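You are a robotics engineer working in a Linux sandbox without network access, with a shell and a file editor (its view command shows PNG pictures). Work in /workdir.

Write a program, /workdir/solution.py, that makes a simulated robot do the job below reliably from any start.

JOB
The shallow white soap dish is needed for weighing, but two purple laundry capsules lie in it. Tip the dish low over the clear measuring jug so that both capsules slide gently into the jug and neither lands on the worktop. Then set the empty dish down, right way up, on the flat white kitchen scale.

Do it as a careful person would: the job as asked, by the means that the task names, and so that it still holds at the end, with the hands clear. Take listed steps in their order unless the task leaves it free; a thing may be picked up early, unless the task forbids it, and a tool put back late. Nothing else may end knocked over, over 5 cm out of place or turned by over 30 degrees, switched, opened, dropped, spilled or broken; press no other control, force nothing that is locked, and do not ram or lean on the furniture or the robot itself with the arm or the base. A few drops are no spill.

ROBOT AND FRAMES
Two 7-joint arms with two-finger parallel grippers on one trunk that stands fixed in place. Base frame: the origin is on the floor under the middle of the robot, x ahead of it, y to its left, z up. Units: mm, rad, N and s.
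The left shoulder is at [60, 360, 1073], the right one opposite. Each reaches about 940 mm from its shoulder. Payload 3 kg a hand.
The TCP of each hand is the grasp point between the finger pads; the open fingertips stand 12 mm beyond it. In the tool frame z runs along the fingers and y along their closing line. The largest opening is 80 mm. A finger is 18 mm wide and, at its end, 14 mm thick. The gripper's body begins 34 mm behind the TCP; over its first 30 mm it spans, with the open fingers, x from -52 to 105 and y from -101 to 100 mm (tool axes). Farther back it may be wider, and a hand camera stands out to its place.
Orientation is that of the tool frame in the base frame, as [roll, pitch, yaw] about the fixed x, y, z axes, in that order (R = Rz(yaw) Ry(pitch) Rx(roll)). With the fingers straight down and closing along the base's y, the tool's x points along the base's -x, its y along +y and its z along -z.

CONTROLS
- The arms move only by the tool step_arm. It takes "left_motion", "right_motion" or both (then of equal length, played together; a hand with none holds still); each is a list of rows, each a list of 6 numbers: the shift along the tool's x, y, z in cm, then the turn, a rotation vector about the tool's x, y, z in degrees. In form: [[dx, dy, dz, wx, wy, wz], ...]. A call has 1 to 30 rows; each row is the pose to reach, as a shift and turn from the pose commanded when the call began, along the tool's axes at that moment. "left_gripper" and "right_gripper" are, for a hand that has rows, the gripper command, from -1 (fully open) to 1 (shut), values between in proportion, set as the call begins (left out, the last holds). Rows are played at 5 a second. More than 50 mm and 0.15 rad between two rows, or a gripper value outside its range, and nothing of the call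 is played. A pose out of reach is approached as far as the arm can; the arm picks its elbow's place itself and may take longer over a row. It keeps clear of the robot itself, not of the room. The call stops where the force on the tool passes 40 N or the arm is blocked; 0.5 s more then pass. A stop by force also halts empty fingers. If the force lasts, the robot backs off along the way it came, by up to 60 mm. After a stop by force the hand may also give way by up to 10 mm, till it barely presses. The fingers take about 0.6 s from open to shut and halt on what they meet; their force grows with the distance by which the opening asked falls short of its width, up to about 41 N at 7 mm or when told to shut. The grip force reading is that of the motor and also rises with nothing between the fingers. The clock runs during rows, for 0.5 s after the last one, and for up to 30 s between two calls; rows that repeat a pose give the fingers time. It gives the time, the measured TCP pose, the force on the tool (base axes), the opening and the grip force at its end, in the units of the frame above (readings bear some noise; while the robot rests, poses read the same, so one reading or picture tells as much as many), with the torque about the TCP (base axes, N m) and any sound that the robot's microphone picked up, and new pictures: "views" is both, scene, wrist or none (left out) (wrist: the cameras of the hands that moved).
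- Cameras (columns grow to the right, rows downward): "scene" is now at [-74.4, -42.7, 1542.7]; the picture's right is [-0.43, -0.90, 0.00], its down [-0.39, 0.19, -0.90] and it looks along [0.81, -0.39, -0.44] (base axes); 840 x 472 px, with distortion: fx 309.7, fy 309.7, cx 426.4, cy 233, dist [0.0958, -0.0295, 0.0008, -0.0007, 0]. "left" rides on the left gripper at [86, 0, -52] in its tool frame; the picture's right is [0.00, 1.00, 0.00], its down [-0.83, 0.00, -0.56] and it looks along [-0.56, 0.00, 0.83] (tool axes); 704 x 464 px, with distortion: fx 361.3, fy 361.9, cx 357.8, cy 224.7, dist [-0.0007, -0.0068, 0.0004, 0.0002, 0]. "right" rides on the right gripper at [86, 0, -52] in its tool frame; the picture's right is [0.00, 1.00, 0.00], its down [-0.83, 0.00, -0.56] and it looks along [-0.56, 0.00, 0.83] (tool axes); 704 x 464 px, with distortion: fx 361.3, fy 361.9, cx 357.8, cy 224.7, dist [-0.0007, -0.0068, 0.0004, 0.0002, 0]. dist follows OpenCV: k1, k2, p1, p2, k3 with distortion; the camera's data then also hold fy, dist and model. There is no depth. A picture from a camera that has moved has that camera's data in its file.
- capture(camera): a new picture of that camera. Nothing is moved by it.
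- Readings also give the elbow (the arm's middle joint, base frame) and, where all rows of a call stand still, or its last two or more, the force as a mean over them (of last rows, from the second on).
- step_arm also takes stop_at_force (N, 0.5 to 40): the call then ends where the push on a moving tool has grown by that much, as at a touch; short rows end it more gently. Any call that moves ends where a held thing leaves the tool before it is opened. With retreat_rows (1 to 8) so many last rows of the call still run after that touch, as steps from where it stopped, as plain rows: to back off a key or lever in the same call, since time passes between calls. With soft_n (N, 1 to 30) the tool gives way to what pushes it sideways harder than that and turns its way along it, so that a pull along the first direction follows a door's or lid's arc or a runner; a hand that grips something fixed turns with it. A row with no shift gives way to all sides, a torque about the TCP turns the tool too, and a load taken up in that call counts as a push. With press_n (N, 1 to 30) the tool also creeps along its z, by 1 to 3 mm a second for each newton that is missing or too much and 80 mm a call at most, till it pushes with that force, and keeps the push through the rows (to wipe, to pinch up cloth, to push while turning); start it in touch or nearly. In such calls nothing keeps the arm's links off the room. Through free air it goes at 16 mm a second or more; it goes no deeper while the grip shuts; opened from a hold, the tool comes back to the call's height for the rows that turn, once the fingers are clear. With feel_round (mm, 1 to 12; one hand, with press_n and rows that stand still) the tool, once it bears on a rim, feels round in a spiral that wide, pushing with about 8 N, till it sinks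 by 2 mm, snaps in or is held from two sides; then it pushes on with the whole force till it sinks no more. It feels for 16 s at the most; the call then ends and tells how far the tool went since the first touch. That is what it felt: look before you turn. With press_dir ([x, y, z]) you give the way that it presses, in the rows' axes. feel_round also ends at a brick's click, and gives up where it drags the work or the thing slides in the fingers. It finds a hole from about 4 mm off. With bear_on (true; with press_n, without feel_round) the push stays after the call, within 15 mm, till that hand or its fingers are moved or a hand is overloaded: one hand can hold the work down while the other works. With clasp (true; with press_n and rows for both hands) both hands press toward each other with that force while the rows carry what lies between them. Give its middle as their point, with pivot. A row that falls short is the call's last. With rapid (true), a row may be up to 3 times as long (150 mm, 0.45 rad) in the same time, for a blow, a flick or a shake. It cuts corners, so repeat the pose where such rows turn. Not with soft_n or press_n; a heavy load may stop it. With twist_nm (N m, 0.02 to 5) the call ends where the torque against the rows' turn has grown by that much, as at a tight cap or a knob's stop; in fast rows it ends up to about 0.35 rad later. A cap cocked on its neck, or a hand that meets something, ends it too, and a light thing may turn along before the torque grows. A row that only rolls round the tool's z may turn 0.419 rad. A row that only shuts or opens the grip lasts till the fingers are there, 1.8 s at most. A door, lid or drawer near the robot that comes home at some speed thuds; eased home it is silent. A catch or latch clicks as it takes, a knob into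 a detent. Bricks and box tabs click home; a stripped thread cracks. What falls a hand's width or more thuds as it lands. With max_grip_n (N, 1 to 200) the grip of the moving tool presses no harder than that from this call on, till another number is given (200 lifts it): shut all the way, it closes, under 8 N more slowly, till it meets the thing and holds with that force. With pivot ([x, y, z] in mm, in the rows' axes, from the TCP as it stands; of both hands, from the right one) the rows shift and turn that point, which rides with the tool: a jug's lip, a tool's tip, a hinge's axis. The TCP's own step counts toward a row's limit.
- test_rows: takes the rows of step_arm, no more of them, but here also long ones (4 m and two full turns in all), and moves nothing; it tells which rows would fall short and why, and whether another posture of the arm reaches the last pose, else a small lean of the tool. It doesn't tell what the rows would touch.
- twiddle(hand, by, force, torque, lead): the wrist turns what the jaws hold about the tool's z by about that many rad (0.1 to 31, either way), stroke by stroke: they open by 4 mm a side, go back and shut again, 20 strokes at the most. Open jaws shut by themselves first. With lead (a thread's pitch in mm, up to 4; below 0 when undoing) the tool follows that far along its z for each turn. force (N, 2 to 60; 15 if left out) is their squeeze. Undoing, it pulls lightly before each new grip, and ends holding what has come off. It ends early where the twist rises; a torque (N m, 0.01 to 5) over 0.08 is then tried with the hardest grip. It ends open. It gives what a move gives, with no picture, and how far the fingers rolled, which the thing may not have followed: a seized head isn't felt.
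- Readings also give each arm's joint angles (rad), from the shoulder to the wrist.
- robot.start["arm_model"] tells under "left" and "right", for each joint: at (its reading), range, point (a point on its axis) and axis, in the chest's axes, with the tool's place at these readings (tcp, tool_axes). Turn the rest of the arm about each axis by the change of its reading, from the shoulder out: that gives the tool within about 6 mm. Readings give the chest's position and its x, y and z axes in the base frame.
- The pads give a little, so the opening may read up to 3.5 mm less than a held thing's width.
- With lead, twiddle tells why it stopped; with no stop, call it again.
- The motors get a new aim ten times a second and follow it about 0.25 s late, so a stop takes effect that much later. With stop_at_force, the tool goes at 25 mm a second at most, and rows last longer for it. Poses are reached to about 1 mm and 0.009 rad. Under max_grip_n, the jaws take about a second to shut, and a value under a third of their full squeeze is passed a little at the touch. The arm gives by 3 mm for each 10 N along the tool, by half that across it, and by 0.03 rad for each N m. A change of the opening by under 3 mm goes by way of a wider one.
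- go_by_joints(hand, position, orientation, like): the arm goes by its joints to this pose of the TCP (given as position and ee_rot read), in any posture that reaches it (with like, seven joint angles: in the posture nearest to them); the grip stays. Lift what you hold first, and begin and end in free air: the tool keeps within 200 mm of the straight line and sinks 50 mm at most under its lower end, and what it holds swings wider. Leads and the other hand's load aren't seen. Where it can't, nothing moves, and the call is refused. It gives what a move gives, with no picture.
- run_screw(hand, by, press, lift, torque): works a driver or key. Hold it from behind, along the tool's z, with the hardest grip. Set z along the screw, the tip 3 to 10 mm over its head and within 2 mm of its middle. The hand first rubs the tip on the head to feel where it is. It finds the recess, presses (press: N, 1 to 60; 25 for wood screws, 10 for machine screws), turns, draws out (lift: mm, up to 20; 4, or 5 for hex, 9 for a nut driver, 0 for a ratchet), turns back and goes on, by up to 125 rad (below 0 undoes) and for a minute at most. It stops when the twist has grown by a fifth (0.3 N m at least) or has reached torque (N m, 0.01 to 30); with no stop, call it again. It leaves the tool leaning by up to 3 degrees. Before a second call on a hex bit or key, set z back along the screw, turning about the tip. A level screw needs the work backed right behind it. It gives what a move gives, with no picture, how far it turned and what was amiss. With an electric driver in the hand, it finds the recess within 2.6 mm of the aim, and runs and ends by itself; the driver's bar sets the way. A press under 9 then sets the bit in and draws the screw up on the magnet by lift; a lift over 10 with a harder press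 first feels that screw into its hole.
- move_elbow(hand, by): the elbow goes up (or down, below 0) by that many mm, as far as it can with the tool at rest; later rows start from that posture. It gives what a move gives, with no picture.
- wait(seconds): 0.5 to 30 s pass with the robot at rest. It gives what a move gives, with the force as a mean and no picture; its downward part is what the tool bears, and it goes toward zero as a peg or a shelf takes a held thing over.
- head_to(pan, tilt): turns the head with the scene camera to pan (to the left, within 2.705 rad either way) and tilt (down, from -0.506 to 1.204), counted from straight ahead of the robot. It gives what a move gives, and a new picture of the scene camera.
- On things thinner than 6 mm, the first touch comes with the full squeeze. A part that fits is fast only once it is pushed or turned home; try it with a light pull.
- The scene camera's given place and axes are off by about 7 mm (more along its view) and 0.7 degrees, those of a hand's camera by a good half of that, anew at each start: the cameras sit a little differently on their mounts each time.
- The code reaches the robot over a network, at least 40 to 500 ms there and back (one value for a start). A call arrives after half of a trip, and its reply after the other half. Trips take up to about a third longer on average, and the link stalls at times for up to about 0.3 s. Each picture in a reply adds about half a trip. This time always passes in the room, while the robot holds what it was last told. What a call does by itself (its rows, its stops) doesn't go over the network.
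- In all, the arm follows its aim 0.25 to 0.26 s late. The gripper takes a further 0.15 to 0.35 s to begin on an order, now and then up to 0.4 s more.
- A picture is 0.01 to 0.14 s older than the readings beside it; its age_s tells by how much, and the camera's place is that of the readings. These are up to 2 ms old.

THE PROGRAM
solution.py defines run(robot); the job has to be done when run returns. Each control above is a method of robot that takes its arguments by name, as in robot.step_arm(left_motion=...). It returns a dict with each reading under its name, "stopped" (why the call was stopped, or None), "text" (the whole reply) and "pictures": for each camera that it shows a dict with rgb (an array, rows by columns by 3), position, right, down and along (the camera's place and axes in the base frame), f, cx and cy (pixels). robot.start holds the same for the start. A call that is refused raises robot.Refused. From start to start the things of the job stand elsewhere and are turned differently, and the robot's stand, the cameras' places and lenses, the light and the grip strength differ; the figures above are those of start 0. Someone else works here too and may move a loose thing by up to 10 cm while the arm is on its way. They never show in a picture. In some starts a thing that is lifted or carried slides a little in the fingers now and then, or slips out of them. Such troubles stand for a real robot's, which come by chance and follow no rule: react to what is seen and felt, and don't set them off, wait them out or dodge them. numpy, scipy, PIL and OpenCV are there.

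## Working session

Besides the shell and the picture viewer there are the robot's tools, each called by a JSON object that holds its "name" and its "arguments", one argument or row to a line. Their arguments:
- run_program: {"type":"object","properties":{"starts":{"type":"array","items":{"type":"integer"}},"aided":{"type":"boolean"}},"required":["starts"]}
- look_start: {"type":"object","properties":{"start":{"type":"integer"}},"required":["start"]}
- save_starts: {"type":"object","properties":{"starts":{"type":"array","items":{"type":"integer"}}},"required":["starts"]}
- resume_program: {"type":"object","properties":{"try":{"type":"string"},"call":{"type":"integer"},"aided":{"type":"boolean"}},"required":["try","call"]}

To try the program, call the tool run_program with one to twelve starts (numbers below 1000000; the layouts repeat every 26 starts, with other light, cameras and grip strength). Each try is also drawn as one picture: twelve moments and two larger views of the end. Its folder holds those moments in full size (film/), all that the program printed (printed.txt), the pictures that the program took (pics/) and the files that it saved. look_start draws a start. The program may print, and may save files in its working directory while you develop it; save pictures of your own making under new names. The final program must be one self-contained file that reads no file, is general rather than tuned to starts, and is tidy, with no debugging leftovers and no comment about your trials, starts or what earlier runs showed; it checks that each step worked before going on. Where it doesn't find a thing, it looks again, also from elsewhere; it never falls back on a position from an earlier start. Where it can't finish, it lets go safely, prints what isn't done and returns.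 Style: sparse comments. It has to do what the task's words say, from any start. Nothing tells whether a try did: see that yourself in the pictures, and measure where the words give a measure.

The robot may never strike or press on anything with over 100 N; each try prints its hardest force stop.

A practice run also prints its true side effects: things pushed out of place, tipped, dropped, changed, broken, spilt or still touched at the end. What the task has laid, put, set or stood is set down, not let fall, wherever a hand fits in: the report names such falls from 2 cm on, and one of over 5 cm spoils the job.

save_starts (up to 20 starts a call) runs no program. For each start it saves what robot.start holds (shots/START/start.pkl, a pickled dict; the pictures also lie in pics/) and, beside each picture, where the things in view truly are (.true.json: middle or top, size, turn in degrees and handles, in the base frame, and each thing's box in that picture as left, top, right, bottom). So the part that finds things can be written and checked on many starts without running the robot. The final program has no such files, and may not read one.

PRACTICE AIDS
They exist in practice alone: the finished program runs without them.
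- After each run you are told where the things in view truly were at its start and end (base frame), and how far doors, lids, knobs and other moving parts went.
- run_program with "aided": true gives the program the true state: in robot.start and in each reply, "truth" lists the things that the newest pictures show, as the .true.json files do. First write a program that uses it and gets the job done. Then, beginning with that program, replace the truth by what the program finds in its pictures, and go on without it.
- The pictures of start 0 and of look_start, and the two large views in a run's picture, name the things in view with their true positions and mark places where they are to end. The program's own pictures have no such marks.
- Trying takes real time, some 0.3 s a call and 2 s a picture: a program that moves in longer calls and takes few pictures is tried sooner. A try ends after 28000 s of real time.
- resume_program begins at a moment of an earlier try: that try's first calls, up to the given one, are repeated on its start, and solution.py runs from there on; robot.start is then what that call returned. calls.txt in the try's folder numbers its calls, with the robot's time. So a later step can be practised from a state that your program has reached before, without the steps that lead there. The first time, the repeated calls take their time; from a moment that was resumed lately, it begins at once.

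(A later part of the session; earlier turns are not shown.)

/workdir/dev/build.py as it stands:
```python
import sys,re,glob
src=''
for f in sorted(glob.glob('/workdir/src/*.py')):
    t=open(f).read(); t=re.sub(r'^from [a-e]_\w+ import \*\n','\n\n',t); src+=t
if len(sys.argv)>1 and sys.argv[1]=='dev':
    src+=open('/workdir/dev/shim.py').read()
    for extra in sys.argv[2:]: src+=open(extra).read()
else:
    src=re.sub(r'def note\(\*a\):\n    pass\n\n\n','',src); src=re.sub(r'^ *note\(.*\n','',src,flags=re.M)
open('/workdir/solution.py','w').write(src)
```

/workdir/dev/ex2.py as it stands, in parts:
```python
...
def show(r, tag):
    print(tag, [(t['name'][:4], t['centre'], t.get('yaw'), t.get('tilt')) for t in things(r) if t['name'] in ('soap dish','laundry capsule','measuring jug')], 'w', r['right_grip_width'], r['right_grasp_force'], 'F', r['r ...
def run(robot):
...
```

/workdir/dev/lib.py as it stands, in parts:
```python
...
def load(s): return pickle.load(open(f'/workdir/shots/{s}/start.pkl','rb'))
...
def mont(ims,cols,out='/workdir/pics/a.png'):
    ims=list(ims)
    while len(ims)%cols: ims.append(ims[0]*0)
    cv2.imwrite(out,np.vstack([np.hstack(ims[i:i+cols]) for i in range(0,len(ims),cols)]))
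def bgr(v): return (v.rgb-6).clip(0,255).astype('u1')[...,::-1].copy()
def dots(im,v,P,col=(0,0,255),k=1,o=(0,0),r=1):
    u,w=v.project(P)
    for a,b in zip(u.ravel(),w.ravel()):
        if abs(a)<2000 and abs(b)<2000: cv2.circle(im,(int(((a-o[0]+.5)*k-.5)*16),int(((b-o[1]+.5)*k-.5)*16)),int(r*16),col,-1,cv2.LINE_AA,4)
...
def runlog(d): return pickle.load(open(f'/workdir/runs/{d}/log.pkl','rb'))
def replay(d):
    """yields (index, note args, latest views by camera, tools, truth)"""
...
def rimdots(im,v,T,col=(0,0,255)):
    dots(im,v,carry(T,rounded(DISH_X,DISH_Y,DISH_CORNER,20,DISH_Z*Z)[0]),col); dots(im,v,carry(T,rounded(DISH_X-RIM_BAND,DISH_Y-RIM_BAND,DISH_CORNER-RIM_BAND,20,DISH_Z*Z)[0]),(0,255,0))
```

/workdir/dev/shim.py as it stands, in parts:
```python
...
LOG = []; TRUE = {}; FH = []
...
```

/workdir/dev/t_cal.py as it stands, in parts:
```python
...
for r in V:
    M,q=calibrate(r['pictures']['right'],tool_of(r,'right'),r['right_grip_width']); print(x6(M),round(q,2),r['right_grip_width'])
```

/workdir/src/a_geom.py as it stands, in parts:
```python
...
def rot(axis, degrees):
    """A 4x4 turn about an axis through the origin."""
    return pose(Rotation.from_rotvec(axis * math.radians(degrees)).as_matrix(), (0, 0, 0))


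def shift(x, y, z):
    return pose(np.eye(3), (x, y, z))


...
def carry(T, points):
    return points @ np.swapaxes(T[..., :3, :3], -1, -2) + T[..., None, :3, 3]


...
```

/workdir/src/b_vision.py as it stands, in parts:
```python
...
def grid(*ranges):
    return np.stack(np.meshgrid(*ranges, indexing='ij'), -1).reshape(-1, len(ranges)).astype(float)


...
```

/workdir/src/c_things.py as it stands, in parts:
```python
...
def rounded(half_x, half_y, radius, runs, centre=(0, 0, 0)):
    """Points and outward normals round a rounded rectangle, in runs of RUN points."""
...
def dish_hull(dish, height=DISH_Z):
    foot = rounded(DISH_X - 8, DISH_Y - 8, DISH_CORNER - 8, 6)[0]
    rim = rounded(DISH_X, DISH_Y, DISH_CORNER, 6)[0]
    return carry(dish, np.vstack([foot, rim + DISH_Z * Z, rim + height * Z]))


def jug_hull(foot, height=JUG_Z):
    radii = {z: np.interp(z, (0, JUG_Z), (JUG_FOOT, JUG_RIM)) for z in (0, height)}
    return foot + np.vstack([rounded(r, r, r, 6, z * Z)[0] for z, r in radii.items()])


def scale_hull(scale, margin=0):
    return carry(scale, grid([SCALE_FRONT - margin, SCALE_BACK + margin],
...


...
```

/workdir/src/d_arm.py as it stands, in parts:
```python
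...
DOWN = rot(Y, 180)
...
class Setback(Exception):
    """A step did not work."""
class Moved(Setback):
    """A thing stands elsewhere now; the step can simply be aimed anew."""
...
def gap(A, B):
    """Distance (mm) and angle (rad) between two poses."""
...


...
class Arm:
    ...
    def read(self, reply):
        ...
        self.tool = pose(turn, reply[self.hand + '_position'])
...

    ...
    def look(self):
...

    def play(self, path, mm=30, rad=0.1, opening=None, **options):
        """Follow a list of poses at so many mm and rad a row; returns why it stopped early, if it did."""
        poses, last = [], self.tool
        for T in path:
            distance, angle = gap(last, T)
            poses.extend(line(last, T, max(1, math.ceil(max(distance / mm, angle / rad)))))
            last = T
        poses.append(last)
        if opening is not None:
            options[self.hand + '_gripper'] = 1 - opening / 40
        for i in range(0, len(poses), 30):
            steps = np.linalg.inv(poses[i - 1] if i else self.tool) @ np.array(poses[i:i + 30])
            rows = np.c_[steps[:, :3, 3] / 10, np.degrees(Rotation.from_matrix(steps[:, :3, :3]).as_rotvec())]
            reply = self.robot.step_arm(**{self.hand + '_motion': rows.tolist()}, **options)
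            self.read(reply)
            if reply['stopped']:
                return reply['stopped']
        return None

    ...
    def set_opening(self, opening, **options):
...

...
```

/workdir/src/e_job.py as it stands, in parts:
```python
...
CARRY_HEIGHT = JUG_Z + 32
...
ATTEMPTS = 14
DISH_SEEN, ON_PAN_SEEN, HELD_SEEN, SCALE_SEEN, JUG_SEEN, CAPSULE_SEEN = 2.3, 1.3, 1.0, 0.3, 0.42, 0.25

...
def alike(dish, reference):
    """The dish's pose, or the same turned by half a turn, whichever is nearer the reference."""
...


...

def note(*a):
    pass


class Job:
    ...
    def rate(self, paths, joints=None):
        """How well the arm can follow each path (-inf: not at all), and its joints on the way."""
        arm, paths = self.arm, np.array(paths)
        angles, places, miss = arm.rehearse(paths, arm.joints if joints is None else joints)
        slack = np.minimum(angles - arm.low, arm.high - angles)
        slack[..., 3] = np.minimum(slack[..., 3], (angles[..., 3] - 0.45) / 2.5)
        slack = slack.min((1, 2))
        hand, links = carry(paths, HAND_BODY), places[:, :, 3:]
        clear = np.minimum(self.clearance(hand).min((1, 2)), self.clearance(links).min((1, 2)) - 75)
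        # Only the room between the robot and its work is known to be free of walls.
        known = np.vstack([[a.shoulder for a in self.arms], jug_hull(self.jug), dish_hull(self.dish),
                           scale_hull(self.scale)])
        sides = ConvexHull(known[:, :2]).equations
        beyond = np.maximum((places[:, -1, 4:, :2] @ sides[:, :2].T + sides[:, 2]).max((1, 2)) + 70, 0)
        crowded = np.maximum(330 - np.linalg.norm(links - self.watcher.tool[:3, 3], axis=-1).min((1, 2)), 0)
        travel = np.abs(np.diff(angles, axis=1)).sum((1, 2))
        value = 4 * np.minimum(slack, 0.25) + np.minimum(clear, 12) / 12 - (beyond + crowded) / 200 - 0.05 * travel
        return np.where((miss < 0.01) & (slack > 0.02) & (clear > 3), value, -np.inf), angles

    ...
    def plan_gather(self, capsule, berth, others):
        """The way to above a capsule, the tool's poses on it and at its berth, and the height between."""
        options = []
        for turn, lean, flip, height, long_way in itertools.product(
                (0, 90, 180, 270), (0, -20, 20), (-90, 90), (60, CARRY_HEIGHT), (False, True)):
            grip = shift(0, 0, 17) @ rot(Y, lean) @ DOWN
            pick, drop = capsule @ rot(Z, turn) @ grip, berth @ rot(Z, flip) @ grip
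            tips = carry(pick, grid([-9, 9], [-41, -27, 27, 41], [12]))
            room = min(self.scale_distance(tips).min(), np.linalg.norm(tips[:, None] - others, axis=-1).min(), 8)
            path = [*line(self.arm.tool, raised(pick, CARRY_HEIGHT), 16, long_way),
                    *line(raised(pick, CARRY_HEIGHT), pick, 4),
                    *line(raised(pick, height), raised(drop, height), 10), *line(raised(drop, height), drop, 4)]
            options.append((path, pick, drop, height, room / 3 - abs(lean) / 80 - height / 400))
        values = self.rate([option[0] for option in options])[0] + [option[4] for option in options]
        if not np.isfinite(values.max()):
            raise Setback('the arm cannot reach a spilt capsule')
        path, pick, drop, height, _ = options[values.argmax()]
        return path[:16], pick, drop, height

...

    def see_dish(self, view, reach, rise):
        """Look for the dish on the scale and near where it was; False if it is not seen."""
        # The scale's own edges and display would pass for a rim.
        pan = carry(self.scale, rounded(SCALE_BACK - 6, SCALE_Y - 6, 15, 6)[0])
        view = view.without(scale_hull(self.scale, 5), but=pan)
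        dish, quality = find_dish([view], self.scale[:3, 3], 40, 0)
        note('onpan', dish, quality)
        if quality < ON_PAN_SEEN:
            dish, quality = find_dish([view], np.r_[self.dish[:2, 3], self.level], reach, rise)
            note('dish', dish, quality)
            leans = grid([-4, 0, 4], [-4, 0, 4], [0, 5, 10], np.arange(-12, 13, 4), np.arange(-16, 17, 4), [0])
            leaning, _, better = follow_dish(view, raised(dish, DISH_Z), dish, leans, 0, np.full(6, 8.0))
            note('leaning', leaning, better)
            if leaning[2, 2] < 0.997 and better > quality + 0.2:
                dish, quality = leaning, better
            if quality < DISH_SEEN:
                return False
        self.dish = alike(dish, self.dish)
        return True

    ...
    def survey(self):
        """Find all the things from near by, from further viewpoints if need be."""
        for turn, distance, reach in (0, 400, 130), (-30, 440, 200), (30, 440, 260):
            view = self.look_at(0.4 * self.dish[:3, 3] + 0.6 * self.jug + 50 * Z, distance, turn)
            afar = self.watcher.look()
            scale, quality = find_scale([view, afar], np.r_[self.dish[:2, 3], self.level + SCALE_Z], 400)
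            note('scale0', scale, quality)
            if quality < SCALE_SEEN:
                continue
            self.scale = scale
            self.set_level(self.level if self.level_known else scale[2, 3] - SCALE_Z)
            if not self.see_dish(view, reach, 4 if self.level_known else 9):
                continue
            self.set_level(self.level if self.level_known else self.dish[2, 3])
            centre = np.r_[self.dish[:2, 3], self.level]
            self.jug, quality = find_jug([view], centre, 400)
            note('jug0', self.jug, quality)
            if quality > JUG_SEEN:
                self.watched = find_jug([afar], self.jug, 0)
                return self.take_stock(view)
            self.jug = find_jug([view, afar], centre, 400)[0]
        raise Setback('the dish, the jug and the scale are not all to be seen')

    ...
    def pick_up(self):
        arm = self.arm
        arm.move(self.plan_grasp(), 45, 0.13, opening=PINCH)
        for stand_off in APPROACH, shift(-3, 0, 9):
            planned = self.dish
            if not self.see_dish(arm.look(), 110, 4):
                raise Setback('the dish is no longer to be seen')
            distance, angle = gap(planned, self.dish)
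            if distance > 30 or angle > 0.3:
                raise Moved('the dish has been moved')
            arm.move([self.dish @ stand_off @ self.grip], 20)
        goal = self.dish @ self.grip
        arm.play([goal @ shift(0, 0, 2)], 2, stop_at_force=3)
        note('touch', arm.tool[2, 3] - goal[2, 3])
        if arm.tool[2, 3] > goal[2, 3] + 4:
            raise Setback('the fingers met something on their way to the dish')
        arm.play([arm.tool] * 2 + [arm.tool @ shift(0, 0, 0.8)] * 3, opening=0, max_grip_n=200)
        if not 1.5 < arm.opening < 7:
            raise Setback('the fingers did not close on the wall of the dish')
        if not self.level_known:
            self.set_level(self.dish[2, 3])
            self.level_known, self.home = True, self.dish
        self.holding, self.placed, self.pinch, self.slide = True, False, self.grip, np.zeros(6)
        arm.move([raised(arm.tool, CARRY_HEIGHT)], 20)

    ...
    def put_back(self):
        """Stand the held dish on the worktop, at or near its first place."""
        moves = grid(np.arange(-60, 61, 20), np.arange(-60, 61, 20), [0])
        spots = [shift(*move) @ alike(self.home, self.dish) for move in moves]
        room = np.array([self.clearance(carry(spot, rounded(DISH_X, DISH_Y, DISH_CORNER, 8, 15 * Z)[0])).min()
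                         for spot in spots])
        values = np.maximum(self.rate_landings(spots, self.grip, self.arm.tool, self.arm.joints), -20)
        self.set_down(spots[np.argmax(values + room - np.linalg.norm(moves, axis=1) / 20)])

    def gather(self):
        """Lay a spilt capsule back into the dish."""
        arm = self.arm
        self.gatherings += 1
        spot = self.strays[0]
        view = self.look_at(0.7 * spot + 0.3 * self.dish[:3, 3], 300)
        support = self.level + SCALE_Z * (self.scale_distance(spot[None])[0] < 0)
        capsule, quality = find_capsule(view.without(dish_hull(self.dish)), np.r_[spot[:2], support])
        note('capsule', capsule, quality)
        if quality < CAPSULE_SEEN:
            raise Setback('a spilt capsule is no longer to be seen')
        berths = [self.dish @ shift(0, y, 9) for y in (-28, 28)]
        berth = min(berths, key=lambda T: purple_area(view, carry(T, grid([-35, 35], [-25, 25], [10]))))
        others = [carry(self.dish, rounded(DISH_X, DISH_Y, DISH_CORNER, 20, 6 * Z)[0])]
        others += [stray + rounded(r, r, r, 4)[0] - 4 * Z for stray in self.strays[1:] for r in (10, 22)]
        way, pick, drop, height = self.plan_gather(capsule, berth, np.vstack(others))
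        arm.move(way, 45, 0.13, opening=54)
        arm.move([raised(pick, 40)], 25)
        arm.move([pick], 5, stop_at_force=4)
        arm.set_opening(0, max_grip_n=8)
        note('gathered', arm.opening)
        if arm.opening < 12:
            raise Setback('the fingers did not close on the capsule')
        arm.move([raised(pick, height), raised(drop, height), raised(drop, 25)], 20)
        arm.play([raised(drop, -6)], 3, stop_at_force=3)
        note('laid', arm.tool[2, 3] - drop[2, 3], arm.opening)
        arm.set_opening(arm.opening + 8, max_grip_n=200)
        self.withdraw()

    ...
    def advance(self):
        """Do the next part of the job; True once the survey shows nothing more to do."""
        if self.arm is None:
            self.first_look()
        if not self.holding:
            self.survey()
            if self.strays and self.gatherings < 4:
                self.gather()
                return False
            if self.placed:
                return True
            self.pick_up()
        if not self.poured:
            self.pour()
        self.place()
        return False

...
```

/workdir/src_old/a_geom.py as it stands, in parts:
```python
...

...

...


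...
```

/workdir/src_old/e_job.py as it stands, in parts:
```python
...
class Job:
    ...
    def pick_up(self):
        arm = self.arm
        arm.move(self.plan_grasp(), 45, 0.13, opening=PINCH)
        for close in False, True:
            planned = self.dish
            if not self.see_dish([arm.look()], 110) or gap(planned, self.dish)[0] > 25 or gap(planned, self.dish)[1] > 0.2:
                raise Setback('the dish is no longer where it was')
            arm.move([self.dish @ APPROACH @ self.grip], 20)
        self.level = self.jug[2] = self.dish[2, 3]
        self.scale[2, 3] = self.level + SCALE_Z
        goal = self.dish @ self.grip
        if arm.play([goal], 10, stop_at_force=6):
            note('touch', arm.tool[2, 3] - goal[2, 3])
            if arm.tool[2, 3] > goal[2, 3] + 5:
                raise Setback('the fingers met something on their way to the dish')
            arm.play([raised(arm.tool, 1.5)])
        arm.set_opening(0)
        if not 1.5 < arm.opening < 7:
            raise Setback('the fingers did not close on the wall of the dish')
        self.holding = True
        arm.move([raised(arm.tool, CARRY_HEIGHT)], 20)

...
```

```bash
cd /workdir && python3 dev/summ.py runs/014_*
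```

```text
014_start41 s1.15/1 d4.5/0 j0.66/2 [t9 STAGE spill] d4.4/0 d3.5/2 T1.5 [measuring jug MOVED t41] b15 b16 s1.13/1 d1.1/8848 s1.18/1 d2.4/8938 j0.58/1 state10/0/2 capsule0.52 gathered39.70 [t97 stopped in row 10 (right hand): the held thing left the tool; the comm] s1.10/1 d2.0/9033 s1.20/1 d2.7/8945 j0.60/2 state10/0/2 capsule0.58 [t130 stopped in row 8 (right hand): the force on the tool changed by as muc] s1.08/1 d2.0/8948 lean6:1.9 s1.24/0 d2.7/8945 lean5:2.7 j0.56/2 state10/0/2 capsule0.58 gathered39.90 [t168 stopped in row 9 (right hand): the held thing left the tool; the comma] s1.07/1 d2.1/8949 s1.24/1 d2.7/8945 j0.55/4 state10/0/2 capsule0.58 gathered39.90 laid39.90/-5.7 s1.07/1 d2.0/8945 s1.23/1 d2.7/8945 lean5:2.7 j0.55/3 state00/0/1 d2.2/8942 [t239 the dish is no longer to be seen] s1.07/1 d1.9/8946 s1.24/1 d2.7/8944 lean5:2.7 j0.56/4 state00/0/1 d2.3/8942 [t259 the dish is no longer to be seen] s1.08/1 d1.9/8946 s1.23/1 d2.7/8942 j0.53/3 state00/0/1 d2.4/8941 [t280 the dish has been moved] s1.05/1 d1.8/8946 lean5:1.8 s1.22/0 d2.7/8944 lean5:2.7 j0.56/2 state00/0/1 d2.3/8941 [t301 the dish has been moved] s1.04/1 d1.8/8945 s1.21/1 d2.8/8945 j0.55/3 state00/0/1 d2.3/8942 [t322 the dish is no longer to be seen] s1.08/0 d1.9/8942 s1.24/0 d2.8/8945 lean4:2.8 j0.56/4 state00/0/1 d2.3/8941 [t342 the dish is no longer to be seen] s1.07/1 d1.9/8948 s1.23/0 d2.7/8944 j0.54/3 state00/0/1 d2.3/8942 [t363 the dish is no longer to be seen] s1.08/1 d1.9/8942 s1.24/1 d2.8/8945 j0.54/3 state00/0/1 d2.3/8941 [t385 the dish has been moved] s1.04/1 d1.8/8946 s1.24/0 d2.8/8946 j0.56/3 state00/0/1 d2.2/8948 [t406 the dish is no longer to be seen] s1.05/1 d1.8/8946 s1.20/1 d2.8/8946 j0.55/2 state00/0/1 d2.3/8948 [t427 the dish is no longer to be seen]
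014_start42 s1.00/3 d4.8/1 j0.60/2 [t9 STAGE spill] d4.7/1 d3.7/1 T2.0 [measuring jug MOVED t40]
014_start54 s1.13/2 d5.0/3 j0.70/1 [t9 STAGE spill] d4.5/2 d3.4/1 T1.2 [measuring jug MOVED t41] b14 b15 s1.15/2 d4.6/2 j0.63/2 state10/0/2 capsule0.59 [t72 the arm cannot reach a spilt capsule] s1.14/2 d4.2/3 j0.64/1 state10/0/2 capsule0.59 [t83 the arm cannot reach a spilt capsule] s1.14/2 d4.3/3 j0.65/1 state10/0/2 capsule0.59 [t94 the arm cannot reach a spilt capsule] s1.14/2 d4.2/2 j0.63/1 state10/0/2 capsule0.60 [t105 the arm cannot reach a spilt capsule] s1.14/2 d4.3/3 j0.64/1 state10/0/2 d4.1/1 d3.1/0 T1.7 b17 s0.99/2 b15 s0.73/3 s1.10/3 o3.6/3 j0.69/1 state11/0/2
```

```bash
cd /workdir/dev && grep -A6 -m3 '^capsule' ../runs/014_start41/log.txt | cut -c1-130 | sed 's/ q\[[^]]*\]//' ; cat > t_v2.py <<'EOF'
from lib import *
ims=[]; n=0
for d in ['014_start41','014_start54']:
  k=0
  for i,a,V,last,tr in replay(d):
    h='left' if d[-2:]=='54' else 'right'
    if a[0]=='dish' and 2.6<a[2]<2.9 and n==0: n=1; v=V[h]; im=bgr(v); rimdots(im,v,a[1]); ims.append(im)
    if a[0]=='capsule' and k<(2 if h=='right' else 1):
        k+=1; v=V[h]; im=bgr(v); dots(im,v,carry(a[1],rounded(19.2,19.2,7,6,9.5*Z)[0])); ims.append(im)
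mont(ims,2)
for e in runlog('014_start41'):
    if e[0]=='step_arm' and e[1].get('max_grip_n')==8: print(e[2]['right_grasp_force'],e[2]['right_grip_width'])
EOF
python3 t_v2.py
```

```text
capsule <591.5 -238.0 909.4|0.0 0.0 43.7> 0.52
    #34 t85.3 right n30 p[586.2, -240.7, 1105.8] w54.2 F[0.9, -0.5, -0.2]  
    #35 t86.6 right n3 p[590.4, -237.7, 1104.7] w54.2 F[0.2, -0.6, 0.3]  
    #36 t88.8 right n7 p[590.4, -237.4, 966.2] w54.2 F[0.3, -0.5, -0.8]  
    #37 t91.3 right n9 p[593.7, -238.5, 926.2] w54.2 F[0.2, -0.2, 0.1]  
    #38 t94.6 right n6 p[593.2, -238.6, 926.0] w39.7 F[0.7, -0.1, 0.3]  
gathered 39.70
--
capsule <688.9 -203.8 909.4|0.0 0.0 19.3> 0.58
    #51 t125.1 right n17 p[689.5, -203.6, 1102.4] w54.0 F[0.1, -0.2, 0.0]  
    #52 t127.3 right n7 p[687.8, -205.1, 967.2] w54.0 F[0.5, 0.2, -0.5]  
    #53 t129.6 right n10 p[690.2, -201.9, 939.5] w54.0 F[0.2, 0.4, -0.2] stopped in ro
SETBACK stopped in row 8 (right hand): the force on the tool changed by as much as was asked; the commanded pose now lies on the r
    #54 t131.8 right n6 p[689.9, -202.2, 939.3] w57.7 F[-0.8, -1.1, -0.8]  
    #55 t133.3 right n4 p[687.3, -193.2, 966.6] w57.7 F[0.4, 1.2, 0.1]  
--
capsule <689.0 -203.9 909.4|0.0 0.0 19.7> 0.58
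    #65 t157.7 right n17 p[690.7, -204.7, 1103.2] w53.6 F[0.2, -0.3, -0.2]  
    #66 t159.8 right n7 p[688.0, -202.5, 968.3] w53.6 F[0.8, -0.2, -0.2]  
    #67 t162.6 right n10 p[689.8, -203.3, 925.8] w53.6 F[0.5, 0.9, -0.1]  
    #68 t165.7 right n6 p[689.9, -203.5, 925.9] w39.9 F[0.6, 0.3, -0.4]  
gathered 39.90
    #69 t168.2 right n25 p[635.3, -234.3, 990.2] w24.9 F[-0.5, -1.3, 0.0] stopped in
7.3 39.7
7.8 39.9
6.9 39.9
```

View /workdir/pics/a.png

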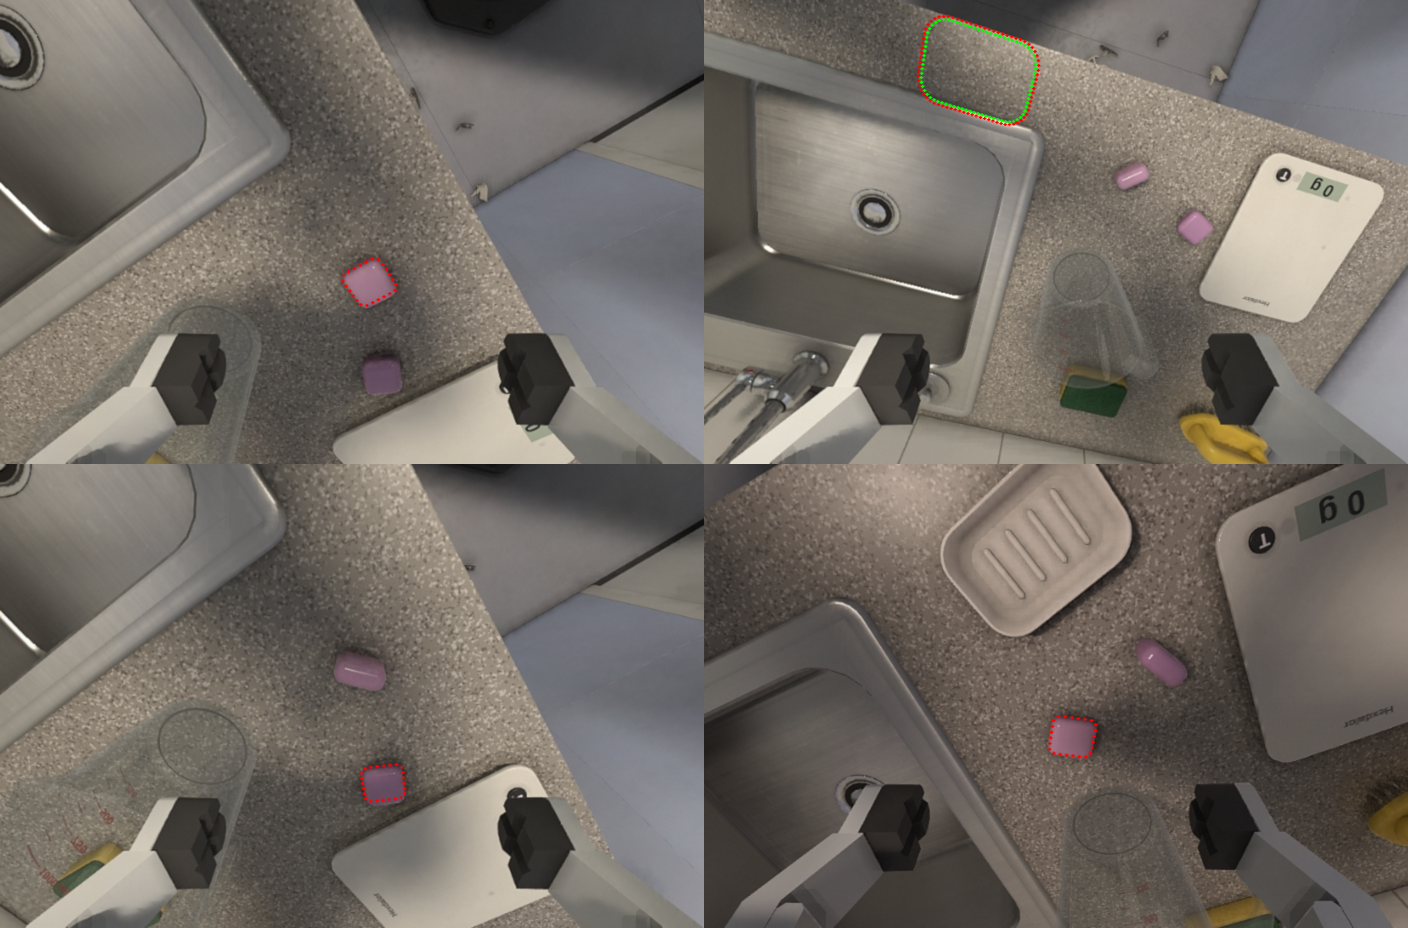

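```bash
cd /workdir && python3 - <<'EOF'
def sub(t,a,b):
    assert t.count(a)==1,(a,t.count(a))
    return t.replace(a,b)
p='src/e_job.py'; t=open(p).read()
t=sub(t,"DISH_SEEN, ON_PAN_SEEN, HELD_SEEN, SCALE_SEEN, JUG_SEEN, CAPSULE_SEEN = 2.3, 1.3, 1.0, 0.3, 0.42, 0.25",
"# The least scores at which a thing counts as seen.\nDISH_SEEN, DISH_STILL_SEEN, ON_PAN_SEEN, HELD_SEEN = 3.1, 2.3, 1.3, 1.0\nSCALE_SEEN, JUG_SEEN, CAPSULE_SEEN = 0.3, 0.42, 0.25")
t=sub(t,"def see_dish(self, view, reach, rise):","def see_dish(self, view, reach, least):")
t=sub(t,"self.level], reach, rise)","self.level], reach, 4 if self.level_known else 9)")
t=sub(t,"if quality < DISH_SEEN:","if quality < least:")
t=sub(t,"self.see_dish(view, reach, 4 if self.level_known else 9)","self.see_dish(view, reach, DISH_SEEN)")
t=sub(t,"self.see_dish(arm.look(), 110, 4)","self.see_dish(arm.look(), 30, DISH_STILL_SEEN)")
t=sub(t,"""                raise Setback('the dish is no longer to be seen')
            distance, angle = gap(planned, self.dish)
            if distance > 30 or angle > 0.3:
                raise Moved('the dish has been moved')
""","""                raise Setback('the dish is no longer where it was')
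            distance, angle = gap(planned, self.dish)
            if distance > 25 or angle > 0.3:
                raise Setback('the dish has been moved')
""")
t=sub(t,"""        for turn, lean, flip, height, long_way in itertools.product(
                (0, 90, 180, 270), (0, -20, 20), (-90, 90), (60, CARRY_HEIGHT), (False, True)):
            grip = shift(0, 0, 17) @ rot(Y, lean) @ DOWN
            pick, drop = capsule @ rot(Z, turn) @ grip, berth @ rot(Z, flip) @ grip
            tips = carry(pick, grid([-9, 9], [-41, -27, 27, 41], [12]))
""","""        for turn, skew, lean, flip, height, long_way in itertools.product(
                (0, 90, 180, 270), (0, -15, 15), (0, -20, 20), (-90, 90), (60, CARRY_HEIGHT), (False, True)):
            grip = shift(0, 0, 15 + abs(lean) / 10) @ rot(Y, lean) @ DOWN
            pick, drop = capsule @ rot(Z, turn + skew) @ grip, berth @ rot(Z, flip) @ grip
            tips = carry(pick, grid([-10, 10], [-44, -27, 27, 44], [12]))
""")
t=sub(t,"room / 3 - abs(lean) / 80 - height / 400","room / 2 - abs(skew) / 30 - abs(lean) / 80 - height / 400")
t=sub(t,"arm.set_opening(0, max_grip_n=8)","arm.set_opening(0, max_grip_n=14)")
t=sub(t,"""        self.gatherings += 1
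        spot = self.strays[0]
""","""        spot = self.strays[self.gatherings % len(self.strays)]
        self.gatherings += 1
""")
t=sub(t,"for stray in self.strays[1:] for r in (10, 22)]","for stray in self.strays if stray is not spot for r in (10, 22)]")
t=sub(t,"self.gatherings < 4","self.gatherings < 5")
t=sub(t,"""        moves = grid(np.arange(-60, 61, 20), np.arange(-60, 61, 20), [0])
        spots = [shift(*move) @ alike(self.home, self.dish) for move in moves]
""","""        moves = grid(np.arange(-100, 101, 20), np.arange(-100, 101, 20), [0])
        # Only what lies between the things is known to be worktop.
        known = np.vstack([dish_hull(self.home), jug_hull(self.jug), scale_hull(self.scale)])
        moves = moves[overhang(known, self.home[:3, 3] + moves) < -25]
        spots = [shift(*move) @ alike(self.home, self.dish) for move in moves]
""")
t=sub(t,"""        sides = ConvexHull(known[:, :2]).equations
        beyond = np.maximum((places[:, -1, 4:, :2] @ sides[:, :2].T + sides[:, 2]).max((1, 2)) + 70, 0)
""","""        beyond = np.maximum(overhang(known, places[:, -1, 4:]).max(1) + 70, 0)
""")
t=sub(t,"def note(*a):",'''def overhang(known, points):
    """How far points lie outside the outline of the known ones, seen from above."""
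    sides = ConvexHull(known[:, :2]).equations
    return (points[..., :2] @ sides[:, :2].T + sides[:, 2]).max(-1)


def note(*a):''')
open(p,'w').write(t)
EOF
cat > dev/x_resume.py <<'EOF'


_plain = _run
def _run(robot):
    base = pickle.load(open('/workdir/runs/012_start26/log.pkl', 'rb'))[0][2] if False else None
    r = robot.step_arm(right_motion=[[0, 0, -3, 0, 0, 0], [0, 0, -6, 0, 0, 0], [0, 0, -9, 0, 0, 0], [0, 0, -12, 0, 0, 0]] + [[0, 0, -12, 0, 0, 0]] * 3, right_gripper=-1)
    st = dict(r); st['arm_model'] = MODEL; st['pictures'] = {c: robot.capture(camera=c)['pictures'][c] for c in ('scene', 'left', 'right')}
    st.setdefault('chest axes', np.eye(3).tolist()); st.setdefault('chest position', [0, 0, 1073])
    robot.start = st; LOG[0] = ('start', {}, st)
    _plain(robot)
EOF
python3 - <<'EOF'
import pickle
st=pickle.load(open('/workdir/shots/10/start.pkl','rb'))
open('/workdir/dev/x_model.py','w').write('MODEL = %r\n'%(st['arm_model'],))
EOF
python3 dev/build.py dev dev/x_model.py dev/x_resume.py; grep -n . runs/013_start36/calls.txt | sed -n 11,14p | cut -c1-150
```

```text
11:11 28.2 s step_arm
12:12 30.9 s step_arm
13:13 35.1 s step_arm
14:14 35.3 s capture
```

{"name": "resume_program", "arguments": {
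  "try": "013_start36",
  "call": 12,
  "aided": true
}}

```text
start 36: the program ran to its end; ended at 212 s after 83 calls; force stops 0; side effects: none; picture: runs/015_start36/film.png
truly, at the start (base frame, mm): soap dish middle [662.0, -187.0, 922.0], turned 45.0 degrees; measuring jug middle [821.0, -364.0, 982.0], turned 67.0 degrees; laundry capsule middle [646.0, -202.0, 929.0], turned 45.0 degrees; laundry capsule middle [677.0, -171.0, 929.0], turned 45.0 degrees; kitchen scale pan top [858.0, -101.0, 928.0], turned -135.0 degrees
truly, at the end (base frame, mm): soap dish middle [857.0, -103.0, 940.0], turned 134.0 degrees; measuring jug middle [822.0, -362.0, 982.0], turned 68.0 degrees; laundry capsule middle [793.0, -374.0, 923.0], turned -93.0 degrees; laundry capsule middle [814.0, -406.0, 932.0], turned 175.0 degrees; kitchen scale pan top [858.0, -101.0, 928.0], turned -135.0 degrees; kitchen scale tare button middle [746.0, -66.0, 929.0], slid to -0.0 (shut 0.0, open 2.0); kitchen scale middle [846.0, -88.0, 919.0], turned -135.0 degrees; sponge middle [952.0, -434.0, 926.0]
truly, parts that move: kitchen scale tare button slides from 0 (shut) to 2 (open) mm: -0 at the start, -0 to -0 on the way, -0 at the end; top laundry counter drawer slides from 0 (shut) to 475 (open) mm: 0 at the start, 0 to 0 on the way, 0 at the end; second laundry counter drawer slides from 0 (shut) to 475 (open) mm: 0 at the start, 0 to 0 on the way, 0 at the end; third laundry counter drawer slides from 0 (shut) to 475 (open) mm: 0 at the start, 0 to 0 on the way, 0 at the end; tap spout turns from 0 (shut) to 60 (open) degrees: 0 at the start, 0 to 0 on the way, 0 at the end
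Setback: stopped in row 8 (right hand): the held thing left the tool; the commanded pose is now the measured one
A capsule fell outside the jug on the way.
The capsules are in the jug and the empty dish stands on the scale.
```

```bash
cd /workdir && ls -d runs/015*; python3 dev/summ.py runs/015_*
```

```text
runs/015_start36
015_start36 s1.16/2 d4.1/2 j0.73/0 state10/0/2 capsule0.58 gathered39.80 laid39.80/8.0 s1.15/2 d4.9/2 j0.65/2 state00/0/1 capsule0.66 gathered36.90 laid36.60/6.4 s1.14/3 d5.0/2 j0.66/1 d4.6/1 d3.6/1 T-1.2 [t134 stopped in row 8 (right hand): the held thing left the tool; the comma] s1.16/2 d5.0/2 j0.66/2 d4.4/1 d3.5/1 T-0.9 b16 w0.98/1 b16 w1.02/10 b16 b15 b16 s0.98/4 b17 s0.65/2 s1.19/2 o2.7/2 j0.72/1 state11/1820/0
```

```bash
cd /workdir && wc -l src/*.py && cat src/a_geom.py src/d_arm.py
```

```text
   44 src/a_geom.py
  149 src/b_vision.py
  206 src/c_things.py
  140 src/d_arm.py
  481 src/e_job.py
 1020 total
"""Tip two laundry capsules from a soap dish into a jug, then set the dish on the scale."""
import copy
import itertools
import math

import cv2
import numpy as np
from scipy.spatial import ConvexHull
from scipy.spatial.transform import Rotation

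X, Y, Z = np.eye(3)
HANDS = ('left', 'right')


def rot(axis, degrees):
    """A 4x4 turn about an axis through the origin."""
    return pose(Rotation.from_rotvec(axis * math.radians(degrees)).as_matrix(), (0, 0, 0))


def shift(x, y, z):
    return pose(np.eye(3), (x, y, z))


def pose(axes, position):
    T = np.tile(np.eye(4), np.shape(position)[:-1] + (1, 1))
    T[..., :3, :3], T[..., :3, 3] = axes, position
    return T


def offset(x):
    """Poses from rows of three shifts (mm) and a rotation vector (degrees)."""
    return pose(Rotation.from_rotvec(np.radians(x[..., 3:])).as_matrix(), x[..., :3])


def carry(T, points):
    return points @ np.swapaxes(T[..., :3, :3], -1, -2) + T[..., None, :3, 3]


def heading(vector):
    return math.degrees(math.atan2(vector[1], vector[0]))


def wrap(degrees):
    return (degrees + 180) % 360 - 180
from c_things import *
# ---------------------------------------------------------------- moving

DOWN = rot(Y, 180)
CAMERA = pose(np.array([[0, 1, 0], [-0.8272, 0, -0.5618], [-0.5618, 0, 0.8272]]).T, (86, 0, -52))
HAND_BODY = np.array([(x, y, z) for x in (-25, 25) for y in range(-100, 101, 25) for z in (-34, -95)]
                     + [(x, y, z) for x, z in ((60, -45), (94, -47), (105, -64)) for y in (-15, 15)], float)


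class Setback(Exception):
    """A step did not work."""


class Moved(Setback):
    """A thing stands elsewhere now; the step can simply be aimed anew."""


def twist(A, B):
    """The turn about the vertical, in degrees, on the short way from one pose to another."""
    quat = Rotation.from_matrix(B[:3, :3] @ A[:3, :3].T).as_quat()
    return wrap(2 * math.degrees(math.atan2(quat[2], quat[3])))


def line(A, B, steps, long_way=False):
    """Poses along a straight line, turning about the vertical and leaning at even rates."""
    yaw = twist(A, B)
    lean = Rotation.from_matrix((rot(Z, -yaw) @ B @ np.linalg.inv(A))[:3, :3]).as_rotvec()
    yaw -= math.copysign(360, yaw) * long_way
    part = np.arange(1, steps + 1)[:, None] / steps
    turns = Rotation.from_rotvec(part * Z * math.radians(yaw)) * Rotation.from_rotvec(part * lean)
    return pose(turns.as_matrix() @ A[:3, :3], A[:3, 3] + part * (B[:3, 3] - A[:3, 3]))


def gap(A, B):
    """Distance (mm) and angle (rad) between two poses."""
    return np.linalg.norm(A[:3, 3] - B[:3, 3]), Rotation.from_matrix(A[:3, :3].T @ B[:3, :3]).magnitude()


def raised(T, mm):
    return shift(0, 0, mm) @ T


def aim(eye, target, azimuth=None):
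    """The tool pose that puts its camera at `eye`, looking at `target`."""
    sight = target - eye
    pitch = math.degrees(math.atan2(-sight[2], math.hypot(*sight[:2])))
    turn = rot(Z, heading(sight) if azimuth is None else azimuth) @ rot(Y, pitch - 55.8) @ DOWN
    return shift(*(eye - (turn @ CAMERA)[:3, 3])) @ turn


class Arm:
    def __init__(self, robot, hand):
        self.robot, self.hand = robot, hand
        start = robot.start
        model = start['arm_model'][hand]
        chest = pose(np.array(start['chest axes']).T, start['chest position'])
        self.zero = np.array(model['at'])
        self.low, self.high = np.array(model['range']).T
        self.pivots = carry(chest, np.array(model['point']))
        self.axes = np.array(model['axis']) @ chest[:3, :3].T
        self.tip = chest @ pose(np.array(model['tool_axes']).T, model['tcp'])
        self.shoulder = self.pivots[0]
        self.read(start)
        self.mount, self.sureness = np.eye(4), 0.7
        self.view(start['pictures'][hand])

    def read(self, reply):
        turn = Rotation.from_euler('xyz', reply[self.hand + '_ee_rot']).as_matrix()
        self.tool = pose(turn, reply[self.hand + '_position'])
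        self.joints = np.array(reply[self.hand + '_joint angles'])
        self.opening = reply[self.hand + '_grip_width']

    def view(self, picture):
        if self.sureness < 0.9 and self.opening > 70:
            mount, sureness = calibrate(picture, self.tool, self.opening)
            if sureness > self.sureness:
                self.mount, self.sureness = mount, sureness
        view = View(picture, self.mount)
        for side in -1, 1:
            view = view.without(carry(self.tool, (FINGER + Y * self.opening / 2) * (1, side, 1)))
        return view

    def look(self):
        return self.view(self.robot.capture(camera=self.hand)['pictures'][self.hand])

    def play(self, path, mm=30, rad=0.1, opening=None, **options):
        """Follow a list of poses at so many mm and rad a row; returns why it stopped early, if it did."""
        poses, last = [], self.tool
        for T in path:
            distance, angle = gap(last, T)
            poses.extend(line(last, T, max(1, math.ceil(max(distance / mm, angle / rad)))))
            last = T
        poses.append(last)
        if opening is not None:
            options[self.hand + '_gripper'] = 1 - opening / 40
        for i in range(0, len(poses), 30):
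            steps = np.linalg.inv(poses[i - 1] if i else self.tool) @ np.array(poses[i:i + 30])
            rows = np.c_[steps[:, :3, 3] / 10, np.degrees(Rotation.from_matrix(steps[:, :3, :3]).as_rotvec())]
            reply = self.robot.step_arm(**{self.hand + '_motion': rows.tolist()}, **options)
            self.read(reply)
            if reply['stopped']:
                return reply['stopped']
        return None

    def move(self, path, mm=30, rad=0.1, **options):
        stopped = self.play(path, mm, rad, **options)
        distance, angle = gap(self.tool, path[-1])
        if stopped or distance > 6 or angle > 0.05:
            raise Setback(stopped or 'the %s arm fell short of its aim' % self.hand)

    def set_opening(self, opening, **options):
        self.play([self.tool] * 5, opening=opening, **options)

    def forward(self, joints):
        """Tool poses, and each joint's point and axis, for rows of joint angles."""
        T = np.tile(np.eye(4), (len(joints), 1, 1))
        points, axes = [], []
        for pivot, axis, angle in zip(self.pivots, self.axes, (joints - self.zero).T):
            points.append(T[:, :3, :3] @ pivot + T[:, :3, 3])
            axes.append(T[:, :3, :3] @ axis)
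            turn = Rotation.from_rotvec(angle[:, None] * axis).as_matrix()
            T = T @ pose(turn, pivot - turn @ pivot)
        return T @ self.tip, np.stack(points, 1), np.stack(axes, 1)

    def rehearse(self, paths, joints):
        """Follow paths in the model, as the arm would: joint angles, joint points and worst miss."""
        joints = np.broadcast_to(joints, (len(paths), 7))
        angles, places, miss = [], [], 0
        for target in np.swapaxes(paths, 0, 1):
            for _ in range(3):
                T, points, axes = self.forward(joints)
                turn = Rotation.from_matrix(target[:, :3, :3] @ np.swapaxes(T[:, :3, :3], 1, 2)).as_rotvec()
                error = np.c_[(target - T)[:, :3, 3] / 300, turn]
                J = np.concatenate([np.cross(axes, T[:, None, :3, 3] - points) / 300, axes], 2)
                step = J @ np.linalg.solve(np.swapaxes(J, 1, 2) @ J + 1e-3 * np.eye(6), error[..., None])
                joints = np.clip(joints + step[..., 0], self.low, self.high)
            angles.append(joints)
            places.append(points)
            miss = np.maximum(miss, np.abs(error).max(1))
        return np.stack(angles, 1), np.stack(places, 1), miss
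```

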